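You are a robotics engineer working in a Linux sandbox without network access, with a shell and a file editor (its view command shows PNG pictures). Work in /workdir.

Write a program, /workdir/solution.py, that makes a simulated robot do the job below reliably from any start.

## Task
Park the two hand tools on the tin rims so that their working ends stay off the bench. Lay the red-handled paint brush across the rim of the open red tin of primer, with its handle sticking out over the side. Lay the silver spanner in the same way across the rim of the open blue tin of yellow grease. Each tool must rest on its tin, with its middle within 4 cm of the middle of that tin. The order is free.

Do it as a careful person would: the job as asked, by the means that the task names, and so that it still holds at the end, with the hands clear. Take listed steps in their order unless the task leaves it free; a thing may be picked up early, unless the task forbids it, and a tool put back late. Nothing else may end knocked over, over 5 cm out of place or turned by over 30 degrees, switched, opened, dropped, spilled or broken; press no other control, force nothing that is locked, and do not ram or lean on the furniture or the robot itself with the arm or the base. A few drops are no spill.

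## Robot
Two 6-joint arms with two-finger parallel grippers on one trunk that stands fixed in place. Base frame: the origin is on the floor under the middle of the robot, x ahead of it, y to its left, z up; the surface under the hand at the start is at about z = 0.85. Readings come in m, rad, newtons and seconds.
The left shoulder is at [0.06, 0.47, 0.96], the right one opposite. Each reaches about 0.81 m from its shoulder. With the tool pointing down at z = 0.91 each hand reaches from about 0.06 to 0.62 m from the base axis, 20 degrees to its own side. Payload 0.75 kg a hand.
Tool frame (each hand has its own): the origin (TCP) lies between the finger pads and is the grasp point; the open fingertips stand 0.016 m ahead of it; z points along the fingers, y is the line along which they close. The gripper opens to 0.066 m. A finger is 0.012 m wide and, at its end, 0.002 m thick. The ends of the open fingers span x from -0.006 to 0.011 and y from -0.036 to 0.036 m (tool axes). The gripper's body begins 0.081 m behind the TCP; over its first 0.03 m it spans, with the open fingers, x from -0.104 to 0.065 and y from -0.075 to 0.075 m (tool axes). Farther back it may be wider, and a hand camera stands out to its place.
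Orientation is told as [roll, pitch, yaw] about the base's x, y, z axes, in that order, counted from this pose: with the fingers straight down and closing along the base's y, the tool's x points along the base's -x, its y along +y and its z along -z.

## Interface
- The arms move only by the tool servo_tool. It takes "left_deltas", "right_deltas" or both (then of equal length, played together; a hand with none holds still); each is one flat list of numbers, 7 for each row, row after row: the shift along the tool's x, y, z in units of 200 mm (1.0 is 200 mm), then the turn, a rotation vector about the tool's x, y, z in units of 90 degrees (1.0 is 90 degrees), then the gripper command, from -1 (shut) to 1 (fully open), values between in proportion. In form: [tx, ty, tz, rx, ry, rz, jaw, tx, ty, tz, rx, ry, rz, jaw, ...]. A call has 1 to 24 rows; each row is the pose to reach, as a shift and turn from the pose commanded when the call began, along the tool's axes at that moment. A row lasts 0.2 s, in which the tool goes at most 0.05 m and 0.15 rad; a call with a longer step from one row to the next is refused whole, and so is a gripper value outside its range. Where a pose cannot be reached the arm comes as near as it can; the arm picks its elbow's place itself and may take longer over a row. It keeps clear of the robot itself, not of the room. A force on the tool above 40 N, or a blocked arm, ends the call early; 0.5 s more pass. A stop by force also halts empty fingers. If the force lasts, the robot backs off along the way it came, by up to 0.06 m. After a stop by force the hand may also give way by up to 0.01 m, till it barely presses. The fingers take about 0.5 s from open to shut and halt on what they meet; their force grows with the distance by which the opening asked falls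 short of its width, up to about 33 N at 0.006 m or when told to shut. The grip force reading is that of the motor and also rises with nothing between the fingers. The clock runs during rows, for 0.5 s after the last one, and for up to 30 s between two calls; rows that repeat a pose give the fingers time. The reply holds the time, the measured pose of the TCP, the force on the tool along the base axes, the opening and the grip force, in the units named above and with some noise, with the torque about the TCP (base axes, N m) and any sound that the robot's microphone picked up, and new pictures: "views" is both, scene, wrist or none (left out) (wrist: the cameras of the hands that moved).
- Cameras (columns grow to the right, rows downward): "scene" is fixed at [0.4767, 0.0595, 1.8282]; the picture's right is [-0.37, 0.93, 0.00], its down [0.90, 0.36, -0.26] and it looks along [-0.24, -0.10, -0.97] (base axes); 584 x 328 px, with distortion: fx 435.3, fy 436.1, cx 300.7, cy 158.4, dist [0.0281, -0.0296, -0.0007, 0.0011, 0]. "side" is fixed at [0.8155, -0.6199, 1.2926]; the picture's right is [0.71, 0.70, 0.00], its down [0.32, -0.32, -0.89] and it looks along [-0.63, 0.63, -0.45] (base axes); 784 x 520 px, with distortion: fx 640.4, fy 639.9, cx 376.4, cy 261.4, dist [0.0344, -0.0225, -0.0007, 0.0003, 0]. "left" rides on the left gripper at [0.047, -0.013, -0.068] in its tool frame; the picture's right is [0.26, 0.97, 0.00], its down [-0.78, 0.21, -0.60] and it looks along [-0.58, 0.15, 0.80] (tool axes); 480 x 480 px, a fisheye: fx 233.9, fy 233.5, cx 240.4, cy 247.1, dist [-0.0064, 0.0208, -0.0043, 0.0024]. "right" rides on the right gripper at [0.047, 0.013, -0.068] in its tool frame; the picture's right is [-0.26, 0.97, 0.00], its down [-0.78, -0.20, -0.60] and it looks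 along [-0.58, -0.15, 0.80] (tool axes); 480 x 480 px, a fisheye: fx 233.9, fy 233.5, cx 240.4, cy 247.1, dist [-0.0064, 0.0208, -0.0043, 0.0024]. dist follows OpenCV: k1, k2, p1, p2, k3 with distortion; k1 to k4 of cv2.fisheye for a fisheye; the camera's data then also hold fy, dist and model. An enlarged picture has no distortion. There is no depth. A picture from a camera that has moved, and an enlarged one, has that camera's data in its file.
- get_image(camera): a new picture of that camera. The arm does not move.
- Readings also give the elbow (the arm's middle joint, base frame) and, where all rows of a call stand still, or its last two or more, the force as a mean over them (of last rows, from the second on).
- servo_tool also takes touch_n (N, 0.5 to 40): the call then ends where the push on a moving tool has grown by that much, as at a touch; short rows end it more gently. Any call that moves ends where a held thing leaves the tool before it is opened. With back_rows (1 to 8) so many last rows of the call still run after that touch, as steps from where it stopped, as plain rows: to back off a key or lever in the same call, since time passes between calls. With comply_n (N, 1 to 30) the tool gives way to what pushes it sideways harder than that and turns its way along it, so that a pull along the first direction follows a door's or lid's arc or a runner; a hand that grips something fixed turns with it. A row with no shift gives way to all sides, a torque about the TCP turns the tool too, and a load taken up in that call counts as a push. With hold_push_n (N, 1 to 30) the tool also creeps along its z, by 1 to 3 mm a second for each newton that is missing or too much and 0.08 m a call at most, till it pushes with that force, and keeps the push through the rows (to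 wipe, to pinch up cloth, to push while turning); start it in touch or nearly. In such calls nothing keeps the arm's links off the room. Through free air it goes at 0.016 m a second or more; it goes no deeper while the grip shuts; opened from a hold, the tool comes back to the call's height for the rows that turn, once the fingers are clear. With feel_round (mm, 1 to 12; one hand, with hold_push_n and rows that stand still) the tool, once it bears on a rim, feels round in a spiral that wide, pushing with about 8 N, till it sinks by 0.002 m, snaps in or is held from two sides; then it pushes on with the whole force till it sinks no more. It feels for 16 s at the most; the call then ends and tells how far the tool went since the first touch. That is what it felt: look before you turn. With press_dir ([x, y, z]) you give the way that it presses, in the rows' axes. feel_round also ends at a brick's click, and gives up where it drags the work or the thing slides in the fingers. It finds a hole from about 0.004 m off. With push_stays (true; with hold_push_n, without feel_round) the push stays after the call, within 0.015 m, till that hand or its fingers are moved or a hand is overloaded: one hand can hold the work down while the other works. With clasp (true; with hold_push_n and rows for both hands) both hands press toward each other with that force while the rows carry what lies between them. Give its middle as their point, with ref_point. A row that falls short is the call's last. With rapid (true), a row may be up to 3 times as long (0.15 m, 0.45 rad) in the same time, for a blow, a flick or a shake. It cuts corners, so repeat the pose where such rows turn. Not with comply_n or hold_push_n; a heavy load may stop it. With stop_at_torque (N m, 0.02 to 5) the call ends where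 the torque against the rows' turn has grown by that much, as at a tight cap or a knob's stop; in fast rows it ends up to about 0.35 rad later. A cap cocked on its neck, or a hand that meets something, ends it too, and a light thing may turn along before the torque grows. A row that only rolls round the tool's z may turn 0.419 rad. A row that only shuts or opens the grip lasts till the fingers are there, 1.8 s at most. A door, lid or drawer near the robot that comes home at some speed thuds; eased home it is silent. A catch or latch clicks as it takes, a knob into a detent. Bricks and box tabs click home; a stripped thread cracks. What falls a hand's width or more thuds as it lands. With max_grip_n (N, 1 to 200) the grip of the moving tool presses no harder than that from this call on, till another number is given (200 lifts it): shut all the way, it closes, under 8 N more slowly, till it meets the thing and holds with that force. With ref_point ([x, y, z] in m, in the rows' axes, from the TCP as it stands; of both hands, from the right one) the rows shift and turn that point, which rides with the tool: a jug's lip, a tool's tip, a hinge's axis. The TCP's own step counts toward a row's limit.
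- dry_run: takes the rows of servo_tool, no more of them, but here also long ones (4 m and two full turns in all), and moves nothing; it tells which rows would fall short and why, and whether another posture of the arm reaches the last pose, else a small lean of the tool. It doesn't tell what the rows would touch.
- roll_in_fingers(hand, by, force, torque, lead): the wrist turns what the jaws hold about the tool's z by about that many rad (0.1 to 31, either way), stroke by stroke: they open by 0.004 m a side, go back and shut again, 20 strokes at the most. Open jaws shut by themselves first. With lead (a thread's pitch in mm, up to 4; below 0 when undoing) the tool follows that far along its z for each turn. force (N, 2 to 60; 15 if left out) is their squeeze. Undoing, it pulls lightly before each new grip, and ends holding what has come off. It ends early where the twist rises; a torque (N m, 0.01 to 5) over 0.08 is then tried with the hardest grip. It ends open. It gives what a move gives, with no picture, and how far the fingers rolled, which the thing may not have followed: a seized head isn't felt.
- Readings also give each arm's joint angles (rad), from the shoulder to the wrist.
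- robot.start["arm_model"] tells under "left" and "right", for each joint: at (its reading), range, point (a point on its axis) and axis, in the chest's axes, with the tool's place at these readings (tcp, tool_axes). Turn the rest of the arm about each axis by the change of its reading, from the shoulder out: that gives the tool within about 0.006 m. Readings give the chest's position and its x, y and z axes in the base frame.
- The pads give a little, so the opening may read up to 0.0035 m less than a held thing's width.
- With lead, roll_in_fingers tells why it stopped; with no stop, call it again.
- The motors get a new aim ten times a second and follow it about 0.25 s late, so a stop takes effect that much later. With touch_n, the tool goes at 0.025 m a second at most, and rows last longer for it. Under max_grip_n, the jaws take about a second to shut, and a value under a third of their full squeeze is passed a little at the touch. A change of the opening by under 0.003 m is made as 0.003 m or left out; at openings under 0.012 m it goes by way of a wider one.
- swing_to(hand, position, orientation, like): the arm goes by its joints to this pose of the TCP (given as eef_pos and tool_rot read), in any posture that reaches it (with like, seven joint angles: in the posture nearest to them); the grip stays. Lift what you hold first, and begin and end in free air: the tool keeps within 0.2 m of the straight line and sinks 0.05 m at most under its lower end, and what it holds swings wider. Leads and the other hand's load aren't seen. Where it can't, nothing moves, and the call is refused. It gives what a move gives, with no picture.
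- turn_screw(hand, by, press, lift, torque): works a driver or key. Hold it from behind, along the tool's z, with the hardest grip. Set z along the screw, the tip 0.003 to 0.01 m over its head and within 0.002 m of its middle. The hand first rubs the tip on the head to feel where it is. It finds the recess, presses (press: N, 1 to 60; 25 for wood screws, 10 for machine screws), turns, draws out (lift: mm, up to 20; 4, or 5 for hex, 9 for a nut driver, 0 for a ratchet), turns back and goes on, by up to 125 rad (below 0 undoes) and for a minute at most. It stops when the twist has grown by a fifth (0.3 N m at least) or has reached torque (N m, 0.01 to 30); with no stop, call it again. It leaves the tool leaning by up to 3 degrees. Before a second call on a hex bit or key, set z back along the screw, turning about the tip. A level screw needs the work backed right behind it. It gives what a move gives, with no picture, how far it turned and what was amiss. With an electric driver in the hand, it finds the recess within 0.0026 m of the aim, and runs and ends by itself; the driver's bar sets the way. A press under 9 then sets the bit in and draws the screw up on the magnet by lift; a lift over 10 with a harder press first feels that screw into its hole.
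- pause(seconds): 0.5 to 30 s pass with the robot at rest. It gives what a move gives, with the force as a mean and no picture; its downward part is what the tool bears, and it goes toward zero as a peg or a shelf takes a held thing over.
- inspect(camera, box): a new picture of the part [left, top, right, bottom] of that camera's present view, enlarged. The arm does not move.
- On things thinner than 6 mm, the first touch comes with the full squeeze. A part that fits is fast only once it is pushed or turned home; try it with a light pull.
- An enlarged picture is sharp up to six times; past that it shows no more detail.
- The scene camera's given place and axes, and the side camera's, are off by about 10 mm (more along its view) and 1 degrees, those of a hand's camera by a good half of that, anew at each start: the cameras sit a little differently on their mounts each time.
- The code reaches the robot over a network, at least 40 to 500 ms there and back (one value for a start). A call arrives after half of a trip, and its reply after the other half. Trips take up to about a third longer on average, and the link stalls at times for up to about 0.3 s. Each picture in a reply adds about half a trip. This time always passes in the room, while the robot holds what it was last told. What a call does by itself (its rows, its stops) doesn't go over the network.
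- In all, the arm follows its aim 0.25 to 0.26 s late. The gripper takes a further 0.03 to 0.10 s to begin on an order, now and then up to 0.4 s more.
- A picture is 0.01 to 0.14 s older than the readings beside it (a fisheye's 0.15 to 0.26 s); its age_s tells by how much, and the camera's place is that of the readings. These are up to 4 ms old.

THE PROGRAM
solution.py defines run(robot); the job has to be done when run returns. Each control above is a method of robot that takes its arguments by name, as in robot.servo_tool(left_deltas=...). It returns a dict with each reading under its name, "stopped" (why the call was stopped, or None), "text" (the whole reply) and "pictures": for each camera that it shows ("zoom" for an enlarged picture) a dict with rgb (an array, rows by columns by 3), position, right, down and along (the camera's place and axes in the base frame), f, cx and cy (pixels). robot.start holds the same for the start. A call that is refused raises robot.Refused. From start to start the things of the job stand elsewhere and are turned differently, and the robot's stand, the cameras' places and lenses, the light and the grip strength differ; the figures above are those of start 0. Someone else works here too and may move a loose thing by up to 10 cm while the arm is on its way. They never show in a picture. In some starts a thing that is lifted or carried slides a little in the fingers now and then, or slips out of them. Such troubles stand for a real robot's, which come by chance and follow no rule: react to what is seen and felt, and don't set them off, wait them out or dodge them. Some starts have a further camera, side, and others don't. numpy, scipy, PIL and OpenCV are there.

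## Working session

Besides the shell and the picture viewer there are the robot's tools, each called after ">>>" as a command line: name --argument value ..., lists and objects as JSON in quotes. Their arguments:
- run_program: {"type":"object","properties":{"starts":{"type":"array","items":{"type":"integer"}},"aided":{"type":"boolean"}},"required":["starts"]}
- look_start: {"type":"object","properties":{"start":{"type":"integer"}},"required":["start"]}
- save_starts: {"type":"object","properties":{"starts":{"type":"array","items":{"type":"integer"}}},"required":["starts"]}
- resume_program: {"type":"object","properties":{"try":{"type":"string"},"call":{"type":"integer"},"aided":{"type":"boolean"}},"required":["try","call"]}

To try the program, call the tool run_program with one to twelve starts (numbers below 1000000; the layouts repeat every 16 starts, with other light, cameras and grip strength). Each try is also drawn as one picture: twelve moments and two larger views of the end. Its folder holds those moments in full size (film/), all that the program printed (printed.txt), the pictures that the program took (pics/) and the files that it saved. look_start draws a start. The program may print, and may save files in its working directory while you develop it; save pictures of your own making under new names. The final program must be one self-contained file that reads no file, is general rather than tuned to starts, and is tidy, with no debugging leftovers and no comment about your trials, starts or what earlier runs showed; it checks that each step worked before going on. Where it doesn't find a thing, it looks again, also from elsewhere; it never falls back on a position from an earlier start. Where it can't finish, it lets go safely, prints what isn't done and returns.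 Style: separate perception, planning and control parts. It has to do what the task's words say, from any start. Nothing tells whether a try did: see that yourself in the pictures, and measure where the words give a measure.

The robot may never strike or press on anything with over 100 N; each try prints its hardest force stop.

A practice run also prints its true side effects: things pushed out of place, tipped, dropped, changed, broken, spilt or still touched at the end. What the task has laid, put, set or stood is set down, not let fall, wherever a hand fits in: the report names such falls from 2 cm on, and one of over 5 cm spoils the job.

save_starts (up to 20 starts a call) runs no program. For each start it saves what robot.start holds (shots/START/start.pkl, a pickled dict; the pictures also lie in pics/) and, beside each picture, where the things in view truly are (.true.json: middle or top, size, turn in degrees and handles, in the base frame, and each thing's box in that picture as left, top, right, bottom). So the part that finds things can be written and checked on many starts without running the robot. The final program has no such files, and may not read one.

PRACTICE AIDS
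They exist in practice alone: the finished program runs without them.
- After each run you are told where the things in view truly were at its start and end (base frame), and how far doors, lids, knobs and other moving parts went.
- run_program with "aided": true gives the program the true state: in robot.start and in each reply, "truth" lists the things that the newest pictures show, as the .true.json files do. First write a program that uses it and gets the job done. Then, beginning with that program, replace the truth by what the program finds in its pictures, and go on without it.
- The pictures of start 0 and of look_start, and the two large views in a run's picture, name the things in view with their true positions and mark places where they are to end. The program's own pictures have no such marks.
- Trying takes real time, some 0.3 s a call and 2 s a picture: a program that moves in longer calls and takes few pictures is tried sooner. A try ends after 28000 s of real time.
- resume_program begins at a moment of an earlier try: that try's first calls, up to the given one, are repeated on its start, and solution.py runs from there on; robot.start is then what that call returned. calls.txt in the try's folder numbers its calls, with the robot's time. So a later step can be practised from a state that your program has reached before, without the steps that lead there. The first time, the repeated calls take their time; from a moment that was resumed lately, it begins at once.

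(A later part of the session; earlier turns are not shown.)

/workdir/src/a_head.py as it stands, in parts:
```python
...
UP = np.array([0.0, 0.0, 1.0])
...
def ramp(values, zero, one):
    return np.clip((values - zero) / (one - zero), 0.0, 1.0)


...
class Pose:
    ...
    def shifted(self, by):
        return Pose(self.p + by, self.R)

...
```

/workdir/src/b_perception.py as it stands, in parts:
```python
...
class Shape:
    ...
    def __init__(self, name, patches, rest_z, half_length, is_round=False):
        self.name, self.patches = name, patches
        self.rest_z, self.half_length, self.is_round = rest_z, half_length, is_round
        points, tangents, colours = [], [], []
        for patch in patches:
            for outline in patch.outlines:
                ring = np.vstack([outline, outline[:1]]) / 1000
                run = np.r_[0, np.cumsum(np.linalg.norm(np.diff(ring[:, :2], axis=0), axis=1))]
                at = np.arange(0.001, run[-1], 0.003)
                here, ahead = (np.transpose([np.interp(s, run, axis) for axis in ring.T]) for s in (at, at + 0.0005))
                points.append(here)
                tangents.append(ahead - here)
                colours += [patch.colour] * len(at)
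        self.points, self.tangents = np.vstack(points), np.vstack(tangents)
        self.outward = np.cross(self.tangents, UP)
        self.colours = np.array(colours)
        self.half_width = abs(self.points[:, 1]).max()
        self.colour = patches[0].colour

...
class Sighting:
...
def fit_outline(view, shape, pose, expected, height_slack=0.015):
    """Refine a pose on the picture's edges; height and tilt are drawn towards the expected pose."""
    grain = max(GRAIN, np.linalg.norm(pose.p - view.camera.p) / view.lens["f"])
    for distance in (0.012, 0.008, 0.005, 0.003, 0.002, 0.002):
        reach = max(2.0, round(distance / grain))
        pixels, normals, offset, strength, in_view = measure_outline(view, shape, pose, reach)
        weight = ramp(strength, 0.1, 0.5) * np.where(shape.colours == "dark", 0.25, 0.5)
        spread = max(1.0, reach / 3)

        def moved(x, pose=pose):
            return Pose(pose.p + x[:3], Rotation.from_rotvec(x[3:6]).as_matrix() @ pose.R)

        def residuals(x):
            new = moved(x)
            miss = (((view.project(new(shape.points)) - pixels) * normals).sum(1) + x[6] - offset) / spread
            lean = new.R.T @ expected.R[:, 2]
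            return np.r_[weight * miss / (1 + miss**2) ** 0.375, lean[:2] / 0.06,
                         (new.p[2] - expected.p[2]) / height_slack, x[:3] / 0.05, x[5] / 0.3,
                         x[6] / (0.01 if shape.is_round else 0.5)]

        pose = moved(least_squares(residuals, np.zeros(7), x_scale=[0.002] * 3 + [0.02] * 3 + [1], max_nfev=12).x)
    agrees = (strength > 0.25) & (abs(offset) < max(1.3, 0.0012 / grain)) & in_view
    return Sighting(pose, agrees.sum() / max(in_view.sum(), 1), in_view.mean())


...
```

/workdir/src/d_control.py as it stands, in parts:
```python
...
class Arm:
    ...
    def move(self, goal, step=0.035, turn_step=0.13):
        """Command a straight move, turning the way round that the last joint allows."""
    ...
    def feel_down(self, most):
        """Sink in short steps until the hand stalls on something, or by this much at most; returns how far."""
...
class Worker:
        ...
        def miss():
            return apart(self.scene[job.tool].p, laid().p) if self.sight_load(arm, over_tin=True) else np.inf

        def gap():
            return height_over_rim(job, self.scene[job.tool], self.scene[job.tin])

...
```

```bash
cd /workdir && cat src/d_control.py; cat build.sh; cat src/z_debug.py
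```

```text
# ------------------------------------------------------------------- control

ATTEMPTS = 8                # for each tool in each round
EMPTY = 0.007               # shut fingers that read less than this hold nothing

# Places and attitudes (yaw, pitch, roll) of the left hand; the right hand takes their mirror images.
LOOKOUTS = (((0.24, 0.24, 1.19), (-0.3, -0.4, -0.3)),
            ((0.30, 0.40, 1.10), (0.5, -0.26, 0.0)),
            ((0.34, 0.13, 1.08), (-0.5, -0.26, 0.0)),
            ((0.22, 0.30, 1.06), (0.0, -0.26, 0.0)))
ASIDE = ((0.30, 0.42, 1.12), (0.0, 0.0, 0.0))


class Setback(Exception):
    """A step did not turn out as planned."""


@dataclass
class Load:
    """The tool that a hand holds."""
    job: Job
    in_hand: Pose
    taken_from: np.ndarray


class Arm:
    """One arm: it keeps the commanded pose, the latest readings and its camera's calibration."""

    def __init__(self, robot, side):
        self.robot, self.side = robot, side
        self.outward = 1 if side == "left" else -1
        self.reach = Reach(robot.start["arm_model"][side], np.array(robot.start["chest position"]))
        self.jaw, self.load = 1.0, None
        self._read(robot.start)
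        self.commanded = self.pose
        picture = robot.start["pictures"][side]
        self.hand_from_camera = camera_pose(picture).inverse() @ self.pose
        self.mount_errors = []
        self._calibrate(picture)

    @property
    def tip(self):
        return self.pose(TIP)

    @property
    def lag(self):
        """How far the hand stands above its command."""
        return self.pose.p[2] - self.commanded.p[2]

    def _read(self, reply):
        self.pose = Pose(np.array(reply[f"{self.side}_eef_pos"]), attitude(*reply[f"{self.side}_tool_rot"][::-1]))
        self.width = reply[f"{self.side}_width"]

    def _play(self, poses):
        origin, goal = self.commanded.inverse(), poses[-1]
        rows = []
        for pose in poses:
            step = origin @ pose
            rows += [*(step.p / 0.2), *(Rotation.from_matrix(step.R).as_rotvec() / (np.pi / 2)), self.jaw]
        try:
            reply = self.robot.servo_tool(**{f"{self.side}_deltas": [float(value) for value in rows]})
        except self.robot.Refused as refusal:
            raise Setback(f"the {self.side} arm refused a move: {refusal}") from refusal
        self._read(reply)
        fell_short = "out of reach" in reply["text"]
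        self.commanded = self.pose if reply["stopped"] or fell_short else goal
        if self.load and self.width < EMPTY:
            name, self.load = self.load.job.tool.name, None
            raise Setback(f"the {name} slipped out of the fingers")
        if reply["stopped"]:
            if self.reach.spare(self.pose) < 0.045:
                self.reach.full -= 0.01     # friction may have stopped it: stretch less from now on
            raise Setback(f"the {self.side} arm was stopped: {reply['stopped']}")
        if fell_short and (np.linalg.norm(goal.p - self.pose.p) > 0.03 or angle_between(goal, self.pose) > 0.15):
            raise Setback(f"the {self.side} arm could not reach its goal")

    def move(self, goal, step=0.035, turn_step=0.13):
        """Command a straight move, turning the way round that the last joint allows."""
        start, goal = self.commanded, self.reach.nearest(goal)
        first, last = angles_of(start.R), angles_of(goal.R)
        first[0], last[0] = (self.reach.bearing(pose) + self.reach.twist(pose) for pose in (start, goal))
        if abs(wrap(last[0] - first[0])) < 0.35:
            last[0] = first[0] + wrap(last[0] - first[0])
        count = int(max(np.linalg.norm(goal.p - start.p) / step, np.linalg.norm(last - first) / turn_step)) + 1
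        poses = [Pose(start.p + share * (goal.p - start.p), attitude(*(first + share * (last - first))))
                 for share in np.arange(1, count + 1) / count] + [goal]
        for index in range(0, len(poses), 22):
            self._play(poses[index:index + 22])

    def steer(self, goal, step=0.02):
        """Move by what the readings lack of the goal, which takes out the arm's sag and friction."""
        self.move(Pose(self.commanded.p + goal.p - self.pose.p, goal.R), step, 0.1)

    def rise(self, by):
        """Go straight up until the readings show that much more height."""
        top = self.pose.p[2] + by
        for _ in range(3):
            lack = top - self.pose.p[2]
            if lack < 0.004:
                break
            self.move(self.commanded.shifted((lack + 0.003) * UP), 0.015)

    def feel_down(self, most):
        """Sink in short steps until the hand stalls on something, or by this much at most; returns how far."""
        step = 0.002
        slack = np.clip(0.014 - self.lag, 0.010, 0.030)     # what friction may swallow before the hand moves
        heights, under_way, free_lag = [self.pose.p[2]] * 2, False, self.lag
        for sunk in np.arange(step, most + slack + 0.01, step):
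            self.move(self.commanded.shifted(-step * UP))
            heights.append(self.pose.p[2])
            pace = (heights[-3] - heights[-1]) / (2 * step)
            if pace > 0.75:
                under_way, free_lag = True, self.lag
            if pace < 0.27 and (under_way or sunk >= slack) or heights[0] - heights[-1] >= most:
                break
        # Take the push off; the joints' friction keeps the hand in its place.
        self.move(self.commanded.shifted(np.clip(self.lag - free_lag + 0.005, 0.0, 0.015) * UP))
        return heights[0] - self.pose.p[2]

    def grip(self, opening):
        self.jaw = float(np.clip(2 * opening / FULL_OPENING - 1, -1, 1))
        self._play([self.commanded] * 3)

    def _calibrate(self, picture):
        error = calibrate_mount(picture, self.pose, self.width)
        if error is not None:
            self.mount_errors.append(error)

    def look(self):
        picture = self.robot.get_image(camera=self.side)["pictures"][self.side]
        self.pose = camera_pose(picture) @ self.hand_from_camera
        if len(self.mount_errors) < 3 and self.width > 0.06:
            self._calibrate(picture)
        error = np.median(self.mount_errors, axis=0) if self.mount_errors else np.zeros(3)
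        return View(picture, self.pose, self.width, error)

    def go_to(self, place, angles):
        """Take up a pose that is given for the left hand."""
        mirror = np.array([1, self.outward, 1])
        self.move(Pose(mirror * place, attitude(*(self.outward * mirror * angles))))


class Worker:
    """Both arms and what is known of the bench: scene maps each thing to its last seen pose."""

    def __init__(self, robot):
        self.arms = {side: Arm(robot, side) for side in ("left", "right")}
        self.reaches = {side: arm.reach for side, arm in self.arms.items()}
        self.scene = {}

    def choose_arm(self, side):
        """Send the other arm out of the way."""
        for arm in self.arms.values():
            if arm.side != side:
                arm.go_to(*ASIDE)
        return self.arms[side]

    def knows(self, job):
        return job.tool in self.scene and job.tin in self.scene

    def survey(self):
        """Look over the bench, from further places while something is missing."""
        merits = {}
        for lookout in LOOKOUTS:
            for arm in self.arms.values():
                arm.go_to(*lookout)
            for arm in self.arms.values():
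                for shape, seen in find_things(arm.look()).items():
                    merit = seen.merit - apart(arm.pose.p, seen.pose.p) / 2
                    if merit > merits.get(shape, -np.inf):
                        merits[shape], self.scene[shape] = merit, seen.pose
            if len(self.scene) == len(THINGS):
                break

    def sight_tin(self, view, tin):
        """Find a tin again in a close view; True if it is there."""
        seen = follow(view_for(tin, view, self.scene), tin, self.scene[tin], 0.2)
        if seen:
            self.scene[tin] = seen.pose
        return seen is not None

    def sight_tool(self, arm, job, height_slack=0.015):
        """Look at a lying tool, and at the tins near it."""
        view = arm.look()
        for shape, pose in self.scene.items():
            if shape.is_round and apart(pose.p, self.scene[job.tool].p) < 0.19:
                self.sight_tin(view, shape)
        seen = follow(view_for(job.tool, view, self.scene), job.tool, self.scene[job.tool], 0.25, height_slack)
        if seen is None:
            raise Setback(f"the {job.tool.name} is no longer where it was")
        self.scene[job.tool] = seen.pose
        return view

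    def sight_load(self, arm, over_tin=False):
        """Measure how the tool sits in the fingers and, if asked, where its tin is; False if that isn't seen."""
        view, load, job = arm.look(), arm.load, arm.load.job
        self.scene[job.tool] = arm.pose @ load.in_hand
        found = not over_tin or self.sight_tin(view, job.tin)
        if not found:
            seen = locate(view_for(job.tin, view, self.scene), job.tin, self.scene[job.tin].p, 0.14,
                          least_in_view=0.25, least_support=SURE_OF_TIN)
            if seen:
                self.scene[job.tin], found = seen.pose, True
        seen = follow(view_for(job.tool, view, self.scene), job.tool, self.scene[job.tool], 0.2, 0.004)
        if seen and is_between_fingers(job.tool, arm.pose.inverse() @ seen.pose):
            self.scene[job.tool], load.in_hand = seen.pose, arm.pose.inverse() @ seen.pose
        return found

    def check(self, job):
        """Look from above at a tool that is on or at its tin; True if it is parked."""
        if apart(self.scene[job.tool].p, self.scene[job.tin].p) > 0.07:
            return False
        tin = self.scene[job.tin]
        arm = self.choose_arm(min(self.reaches, key=lambda side: apart(self.reaches[side].shoulder, tin.p)))
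        arm.move(viewpoint(tin, arm.reach))
        view = arm.look()
        if not self.sight_tin(view, job.tin):
            raise Setback(f"the {job.tin.name} is no longer where it was")
        tin = self.scene[job.tin]
        seen = locate(view_for(job.tool, view, self.scene), job.tool, tin.p, 0.1, [tin])
        if seen:
            self.scene[job.tool] = seen.pose
        return seen is not None and is_parked(job, self.scene)

    def line_up(self, job):
        """Hover over the tool until a close look bears out the planned grasp."""
        grasp = plan_grasp(job, self.scene, self.reaches)
        if grasp is None:
            raise Setback(f"the {job.tool.name} is out of reach")
        arm = self.choose_arm(grasp.side)
        for _ in range(3):
            hover = grasp.hand(job.tool, self.scene[job.tool], HOVER_GAP)
            arm.move(hover.shifted(max(0.0, BENCH_Z + HOVER_GAP - hover(TIP)[2]) * UP))
            view = self.sight_tool(arm, job)
            grasp = plan_grasp(job, self.scene, self.reaches, view, [arm.side])
            if grasp is None:
                raise Setback(f"the {job.tool.name} is out of the {arm.side} arm's reach")
            goal = grasp.hand(job.tool, self.scene[job.tool])
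            if apart(goal(TIP), arm.tip) < 0.035 and angle_between(goal, hover) < 0.15:
                break
        return arm, grasp

    def reach_down(self, arm, job, grasp):
        """Bring the open fingers down on both sides of the tool, looking at each stage."""
        hold = np.array([grasp.x, 0, -job.tool.rest_z])

        def look():
            before = self.scene[job.tool]
            self.sight_tool(arm, job, 0.006)
            now = self.scene[job.tool]
            if apart(now(hold), before(hold)) > 0.013 or abs(wrap(now.heading - before.heading)) > 0.15:
                raise Setback(f"the {job.tool.name} has moved")
            return now.inverse()(arm.tip) - hold

        arm.grip(grasp.opening)
        arm.move(grasp.hand(job.tool, self.scene[job.tool], 0.07))
        look()
        for gap in (0.04, 0.027, 0.024, 0.023):
            arm.steer(grasp.hand(job.tool, self.scene[job.tool], gap))
            along, across, above = look()
            if above < 0.034 and abs(across) < 0.003 and abs(along) < 0.005:
                break
        else:
            if abs(across) > (grasp.opening - grasp.width) / 2:
                raise Setback(f"the fingers do not line up with the {job.tool.name}")
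        goal = grasp.hand(job.tool, self.scene[job.tool], 0.012)
        arm.steer(goal, 0.008)
        above = arm.pose.p[2] - goal.p[2] + 0.012
        for _ in range(3):
            sunk = arm.feel_down(above + 0.004)
            along, across, above = look()
            if above < 0.004 or sunk < 0.0015:
                break
        if abs(across) > grasp.opening / 2 - 0.003 or abs(along) > 0.015 or above > job.tool.rest_z + 0.002:
            raise Setback(f"the fingers are not round the {job.tool.name}")

    def take(self, arm, job, grasp):
        arm.grip(0.0)
        if not EMPTY < arm.width < grasp.width + 0.008:
            raise Setback(f"the fingers did not get hold of the {job.tool.name}")
        tool = self.scene[job.tool]
        centred = tool.shifted(tool.R[:, 1] * tool.inverse()(arm.tip)[1])
        arm.load = Load(job, arm.pose.inverse() @ centred, tool.p)
        self.sight_load(arm)

    def lift(self, arm, goal):
        """Raise the load until all of it clears what lies on the way to a place; returns that height."""
        job = arm.load.job
        height = carry_height(job, arm.tip, goal, self.scene)
        for _ in range(3):
            lack = height - underside(job.tool, arm.pose @ arm.load.in_hand)
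            if lack < 0.008:
                break
            arm.rise(lack)
            self.sight_load(arm)
        return height

    def carry(self, arm, laid):
        """Lift the load and bring it over the pose that it is to lie in."""
        height = self.lift(arm, laid.p) + arm.load.job.tool.rest_z + 0.004
        arm.move(laid.shifted((height - laid.p[2]) * UP) @ arm.load.in_hand.inverse(), 0.02, 0.1)

    def bring_over_tin(self, arm):
        """Carry the load to its tin, wherever that now is; returns the heading to lay it in."""
        load, job = arm.load, arm.load.job
        for _ in range(3):
            cost, heading = best_lay(job, load.in_hand, arm.reach.twist(arm.pose), arm.reach, self.scene, self.reaches)
            if not np.isfinite(cost):
                raise Setback(f"the {job.tin.name} is out of the {arm.side} arm's reach")
            self.carry(arm, laid_pose(job, self.scene[job.tin], heading, load.in_hand))
            if not self.sight_load(arm, over_tin=True):
                self.search_tin(arm)
            elif apart(self.scene[job.tool].p, self.scene[job.tin].p) < 0.04:
                return heading
        raise Setback(f"the {job.tool.name} did not get over the {job.tin.name}")

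    def search_tin(self, arm):
        """Look where the fingers and the load have hidden the bench."""
        job, over = arm.load.job, arm.commanded
        for offset in ([-0.11, 0, 0], [-0.05, 0.09, 0], [-0.05, -0.09, 0]):
            arm.move(over.shifted(over.R @ offset * [1, 1, 0] + 0.03 * UP), 0.02)
            if self.sight_load(arm, over_tin=True):
                return
        del self.scene[job.tin]
        raise Setback(f"the {job.tin.name} is no longer where it was")

    def lower_onto_tin(self, arm, heading):
        """Lower the load until the rim bears it; False if it is not on the middle of the tin."""
        load, job = arm.load, arm.load.job

        def laid():
            return laid_pose(job, self.scene[job.tin], heading, load.in_hand)

        def miss():
            return apart(self.scene[job.tool].p, laid().p) if self.sight_load(arm, over_tin=True) else np.inf

        def gap():
            return height_over_rim(job, self.scene[job.tool], self.scene[job.tin])

        for height in (0.022, 0.016, 0.015):
            arm.steer(laid().shifted(height * UP) @ load.in_hand.inverse())
            off = miss()
            if off > 0.03:
                return False
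            if off < 0.007 and gap() < 0.024:
                break
        arm.feel_down(gap() + 0.008)
        return miss() < 0.013 and gap() < 0.012

    def release(self, arm):
        arm.load = None
        arm.grip(arm.width + 0.024)
        arm.rise(0.07)
        arm.grip(FULL_OPENING)

    def park(self, job):
        arm, grasp = self.line_up(job)
        self.reach_down(arm, job, grasp)
        self.take(arm, job, grasp)
        for _ in range(3):
            if self.lower_onto_tin(arm, self.bring_over_tin(arm)):
                self.release(arm)
                return
        raise Setback(f"the {job.tool.name} did not come to rest on the middle of the {job.tin.name}")

    def set_aside(self, arm):
        """Lay the load on the bench: near its tin, for the other hand, or else where it came from."""
        load, job = arm.load, arm.load.job
        near = self.scene[job.tin].p if job.tin in self.scene else load.taken_from
        spot = best_spot(job, load.in_hand, arm.reach.twist(arm.pose), arm.reach, self.scene, self.reaches, near)
        self.carry(arm, spot)
        self.sight_load(arm)
        arm.steer(spot.shifted(0.025 * UP) @ load.in_hand.inverse(), 0.01)
        arm.feel_down(0.045)
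        self.release(arm)

    def recover(self):
        """Empty both hands without letting anything fall, and raise them clear of the bench."""
        for arm in self.arms.values():
            for _ in range(3):
                try:
                    if arm.load:
                        self.set_aside(arm)
                    elif arm.jaw == -1 and arm.width > EMPTY:
                        arm.grip(arm.width + 0.01)
                    arm.rise(RIM_Z + 0.07 - arm.tip[2])
                    if arm.jaw < 1:
                        arm.grip(FULL_OPENING)
                    break
                except Setback as setback:
                    print(f"While clearing the hands: {setback}.")

    def see_to(self, job):
        """Work on a job until a look from above shows it done; False if it stays undone."""
        for _ in range(ATTEMPTS):
            try:
                if not self.knows(job):
                    self.survey()
                if not self.knows(job):
                    print(f"The {job.tool.name} or the {job.tin.name} is nowhere to be seen.")
                    return False
                if not self.check(job):
                    self.park(job)
                    if not self.check(job):
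                        raise Setback(f"the {job.tool.name} does not rest on the middle of the {job.tin.name}")
                return True
            except Setback as setback:
                print(f"Setback: {setback}.")
                self.recover()
                for shape in (job.tool, job.tin):
                    self.scene.pop(shape, None)
        return False

    def withdraw(self):
        for arm in self.arms.values():
            try:
                arm.go_to(*ASIDE)
            except Setback as setback:
                print(f"While withdrawing: {setback}.")


def run(robot):
    worker = Worker(robot)
    done = {}
    # The second round makes sure that one tool has stayed in its place while the other was handled.
    for job in JOBS * 2:
        done[job] = worker.see_to(job)
    worker.withdraw()
    for job in JOBS:
        if done[job]:
            print(f"The {job.tool.name} rests across the {job.tin.name}.")
        else:
            print(f"Not done: the {job.tool.name} is not seen resting on the {job.tin.name}.")
#!/bin/sh
cd /workdir
cat src/a_head.py src/b_perception.py src/c_planning.py src/d_control.py > solution.py
[ "$1" = final ] || cat src/z_debug.py >> solution.py
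python3 -c "import ast;ast.parse(open('/workdir/solution.py').read())"


# ---- dev only
import pickle, time, traceback, builtins
np.set_printoptions(precision=1, suppress=True, linewidth=220)
_OUT=None
def _dbg(*a):
    builtins.print(*a,file=_OUT,flush=True)
def print(*a):
    _dbg('>>>',*a);builtins.print('#%d'%_P.n,*a)
_NAMES={'paint brush':'paint brush','spanner':'seventeen millimetre spanner','primer tin':'open primer tin','grease tin':'open grease tin'}
class _Proxy:
    def __init__(s,robot):
        s._r=robot;s.start=robot.start;s.Refused=robot.Refused;s.n=0;s.log=[];s.truth={};s.fits=[]
        s._note('start',{},robot.start)
    def _note(s,name,kw,r):
        for t in r.get('truth',[]) or []: s.truth[t['name']]=t
        for c,p in r.get('pictures',{}).items(): p['tag']='%03d_%s'%(s.n,c)
        if 'out of reach' in r.get('text',''): _dbg('   !!',[l for l in r['text'].split('\n') if 'out of reach' in l])
        s.log.append((s.n,name,kw,{k:v for k,v in r.items() if k not in('pictures','text')}))
    def __getattr__(s,name):
        def call(**kw):
            r=getattr(s._r,name)(**kw);s.n+=1;s._note(name,kw,r);return r
        return call
_P=None
_play0=Arm._play
def _play(self,poses):
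    try: _play0(self,poses)
    finally:
        r=_P.log[-1][3];g=poses[-1]
        if 'time' in r: _dbg(' #%d t%.0f %s n%d cmd'%(_P.n,r['time'],self.side[0],len(poses)),g.p*1000,np.degrees(angles_of(g.R)).round().astype(int),'lag',(self.pose.p-g.p)*1000,'F',np.array(r[self.side+'_ft_force']).round().astype(int),'w%.1f'%(self.width*1000),'g%.0f'%r[self.side+'_gripper_force'],r['stopped'] or '',r.get('sound',''))
Arm._play=_play
def _report(kind,view,shape,s,dt):
    t=_P.truth.get(_NAMES[shape.name]);line='   %s %s %s: '%(view.lens.get('tag'),kind[:3],shape.name[-7:])
    _P.fits.append((view.lens.get('tag'),shape.name,None if s is None else (s.pose.p,s.pose.R,s.support,s.in_view),view.camera.p,None if view.hand is None else (view.hand.p,view.hand.R),t))
    if s is None: line+='none'
    else:
        line+='p %s h%.0f sl%.1f s%.2f v%.2f'%((s.pose.p*1000).round().astype(int),np.degrees(s.pose.heading),np.degrees(s.pose.slope),s.support,s.in_view)
        if kind=='follow':
            line+=' tip@%s'%((s.pose.inverse()(view.hand(TIP))+[0,0,0 if shape.is_round else shape.rest_z])*1000)
            if not shape.is_round: line+=' rel%.0f'%np.degrees((view.hand.inverse()@s.pose).slope)
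    if t: line+=' | true %s y%.0f t%.0f'%((np.array(t['centre'])*1000).round().astype(int),t['yaw'],t.get('tilt',0))
    _dbg(line,'%.1fs'%dt if dt>1.5 else '')
def _wrap(name):
    f=globals()[name]
    def g(view,shape,*a,**k):
        t0=time.process_time();s=f(view,shape,*a,**k);_report(name,view,shape,s,time.process_time()-t0);return s
    globals()[name]=g
for _n in('locate','follow'): _wrap(_n)
def _show(name):
    f=globals()[name]
    def g(*a,**k):
        t0=time.process_time();s=f(*a,**k);o=s
        if isinstance(s,np.ndarray): o=s*1000
        if isinstance(s,Grasp): o='%s x%.0f open%.0f flip%.0f pitch%.0f roll%.0f'%(s.side,s.x*1000,s.opening*1000,*np.degrees([s.flip,s.pitch,s.roll]))
        if isinstance(s,Pose): o='%s h%.0f'%(s.p*1000,np.degrees(s.heading))
        _dbg('   ',name,o,'%.1fs'%(time.process_time()-t0));return s
    globals()[name]=g
_show('plan_grasp');_show('calibrate_mount');_show('best_spot')
def _step(cls,name):
    f=getattr(cls,name)
    def g(self,*a,**k):
        _dbg('--',name);r=f(self,*a,**k)
        if name in('lower_onto_tin','check'): _dbg('-- ->',r)
        return r
    setattr(cls,name,g)
for _n in('survey','check','line_up','reach_down','take','bring_over_tin','search_tin','lower_onto_tin','release','set_aside'): _step(Worker,_n)
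_step(Arm,'feel_down')
_run=run
def run(robot):
    global _P,_OUT
    _OUT=open('dbg.txt','w')
    _P=_Proxy(robot)
    try: _run(_P)
    finally:
        pickle.dump((_P.log,_P.fits),open('log.pkl','wb'))
```

```bash
cd /workdir && cp -r src src_v3 && python3 - <<'EOF'
import re
p='src/b_perception.py';s=open(p).read()
s=s.replace("""        self.colours = np.array(colours)
""","""        self.colours = np.array(colours)
        self.trust = np.where(self.colours == "dark", 0.4, 1.0)     # glare greys what is dark, and shadows mimic it
""")
s=s.replace("""weight = ramp(strength, 0.1, 0.5) * np.where(shape.colours == "dark", 0.25, 0.5)""","""weight = 0.5 * shape.trust * ramp(strength, 0.1, 0.5)""")
s=s.replace("""return Sighting(pose, agrees.sum() / max(in_view.sum(), 1), in_view.mean())""","""return Sighting(pose, shape.trust @ agrees / max(shape.trust @ in_view, 1), in_view.mean())""")
open(p,'w').write(s)
p='src/d_control.py';s=open(p).read()
s=s.replace("""        self.width = reply[f"{self.side}_width"]

""","""        self.width = reply[f"{self.side}_width"]
        self.upward_force = reply[f"{self.side}_ft_force"][2]

""")
s=s.replace("""        heights, under_way, free_lag = [self.pose.p[2]] * 2, False, self.lag
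        for sunk in np.arange(step, most + slack + 0.01, step):
            self.move(self.commanded.shifted(-step * UP))
            heights.append(self.pose.p[2])
            pace = (heights[-3] - heights[-1]) / (2 * step)
            if pace > 0.75:
                under_way, free_lag = True, self.lag
            if pace < 0.27 and (under_way or sunk >= slack) or heights[0] - heights[-1] >= most:
                break
""","""        heights, forces, under_way, free_lag = [self.pose.p[2]] * 2, [self.upward_force], False, self.lag
        for sunk in np.arange(step, most + slack + 0.01, step):
            self.move(self.commanded.shifted(-step * UP))
            heights.append(self.pose.p[2])
            forces.append(self.upward_force)
            pace = (heights[-3] - heights[-1]) / (2 * step)
            if pace > 0.75:
                under_way, free_lag = True, self.lag
            stalled = pace < 0.27 and (under_way or sunk >= slack)
            pressing = forces[-1] > max(14.0, np.median(forces) + 7.0)
            if stalled or pressing or heights[0] - heights[-1] >= most:
                break
""")
s=s.replace("""        arm.feel_down(gap() + 0.008)
        return miss() < 0.013 and gap() < 0.012
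""","""        for _ in range(3):
            sunk = arm.feel_down(gap() + 0.008)
            off = miss()
            if off > 0.013 or gap() < 0.006 or sunk < 0.0015:
                break
        return off < 0.013 and gap() < 0.012
""")
open(p,'w').write(s)
EOF
./build.sh && diff -r src_v3 src; sed -n 1,60p dev/t_find.py; cat dev/summ.py
```

```text
diff -r src_v3/b_perception.py src/b_perception.py
34a35
>         self.trust = np.where(self.colours == "dark", 0.4, 1.0)     # glare greys what is dark, and shadows mimic it
257c258
<         weight = ramp(strength, 0.1, 0.5) * np.where(shape.colours == "dark", 0.25, 0.5)
---
>         weight = 0.5 * shape.trust * ramp(strength, 0.1, 0.5)
273c274
<     return Sighting(pose, agrees.sum() / max(in_view.sum(), 1), in_view.mean())
---
>     return Sighting(pose, shape.trust @ agrees / max(shape.trust @ in_view, 1), in_view.mean())
diff -r src_v3/d_control.py src/d_control.py
52a53
>         self.upward_force = reply[f"{self.side}_ft_force"][2]
107c108
<         heights, under_way, free_lag = [self.pose.p[2]] * 2, False, self.lag
---
>         heights, forces, under_way, free_lag = [self.pose.p[2]] * 2, [self.upward_force], False, self.lag
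110a112
>             forces.append(self.upward_force)
114c116,118
<             if pace < 0.27 and (under_way or sunk >= slack) or heights[0] - heights[-1] >= most:
---
>             stalled = pace < 0.27 and (under_way or sunk >= slack)
>             pressing = forces[-1] > max(14.0, np.median(forces) + 7.0)
>             if stalled or pressing or heights[0] - heights[-1] >= most:
347,348c351,356
<         arm.feel_down(gap() + 0.008)
<         return miss() < 0.013 and gap() < 0.012
---
>         for _ in range(3):
>             sunk = arm.feel_down(gap() + 0.008)
>             off = miss()
>             if off > 0.013 or gap() < 0.006 or sunk < 0.0015:
>                 break
>         return off < 0.013 and gap() < 0.012
import sys,time; sys.path.insert(0,'/workdir/dev')
from t_cand import *
for run in sys.argv[1:]:
    for n,side,v,T in high_views('/workdir/runs/'+run):
        f=find_things(v);out=[]
        for sh in THINGS:
            c=np.array(T[NM[sh.name]]['centre']);d=abs(c[1]-v.camera.p[1]);s=f.get(sh)
            if s is None:
                if d<.33: out.append('%s MISSED(d%.2f)'%(sh.name[-7:],d))
            elif apart(s.pose.p,c)>.04 or s.support<.85: out.append('%s e%.0f s%.2f v%.2f d%.2f'%(sh.name[-7:],1000*apart(s.pose.p,c),s.support,s.in_view,d))
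        print(run,n,side,' | '.join(out),flush=True)
import sys,re,glob,pickle,numpy as np
for d in sorted(glob.glob('/workdir/runs/%s_*'%sys.argv[1]),key=lambda d:int(d.split('start')[1])):
    L=open(d+'/dbg.txt').read().split('\n');log,F=pickle.load(open(d+'/log.pkl','rb'));T={};fmax=0
    for n,name,kw,r in log:
        for t in r.get('truth') or []: T[t['name']]=t
        if name=='servo_tool': fmax=max(fmax,np.linalg.norm(r[('left' if 'left_deltas' in kw else 'right')+'_ft_force']))
    e=lambda a,b:'%2.0f z%.0f t%.0f'%(1000*np.hypot(*(np.array(T[a]['centre'])-T[b]['centre'])[:2]),1000*T[a]['centre'][2],T[a].get('tilt',0))
    gaps=[re.search(r'tip@\[([^\]]*)\]',L[i-1]).group(1).split()[2] for i,l in enumerate(L) if l=='-- take' and 'tip@' in L[i-1]]
    print(d.split('/')[-1],e('paint brush','open primer tin'),'|',e('seventeen millimetre spanner','open grease tin'),'| F%.0f'%fmax,'reach!',sum('!!' in l for l in L),'lower',sum(l=='-- lower_onto_tin' for l in L),'search',L.count('-- search_tin'),'aside',L.count('-- set_aside'),'gaps',*gaps)
```

```bash
cd /workdir && ls runs | tr '\n' ' '; time python3 dev/t_find.py $(ls runs | grep '^013') 2>&1 | tail -50
```

```text
002_start0 003_start9 004_start0 004_start1 004_start15 004_start6 005_start1 005_start15 005_start2 005_start6 006_start15 007_start10 007_start11 007_start12 007_start13 007_start14 007_start3 007_start4 007_start5 007_start7 007_start8 008_start0 009_start10 009_start101 009_start102 009_start105 009_start14 009_start7 010_start0 010_start13 010_start3 010_start6 011_start0 011_start3 011_start8 012_start1 012_start15 012_start2 013_start208 013_start209 013_start210 013_start211 013_start212 013_start213 013_start214 013_start215 013_start216 013_start217 013_start218 013_start219 013_start208 3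 left 
013_start208 4 right 
013_start208 37 left 
013_start208 38 right t brush e50 s0.96 v1.00 d0.37
013_start208 126 left 
013_start208 127 right 
013_start209 3 left 
013_start209 4 right 
013_start209 88 left 
013_start209 89 right 
013_start209 118 left 
013_start209 119 right 
013_start210 3 left 
013_start210 4 right 
013_start211 3 left 
013_start211 4 right 
013_start211 18 left 
013_start211 19 right 
013_start212 3 left spanner e76 s0.61 v1.00 d0.48
013_start212 4 right 
013_start213 3 left 
013_start213 4 right 
013_start213 33 left 
013_start213 34 right 
013_start213 64 left 
013_start213 65 right 
013_start214 3 left 
013_start214 4 right 
013_start215 3 left 
013_start215 4 right 
013_start216 3 left 
013_start216 4 right 
013_start216 72 left mer tin e40 s0.99 v0.67 d0.08
013_start216 73 right 
013_start217 3 left 
013_start217 4 right 
013_start218 3 left t brush e40 s0.99 v1.00 d0.14
013_start218 4 right 
013_start219 3 left 
013_start219 4 right 
real	2m59.738s
user	2m59.227s
sys	0m0.203s
```

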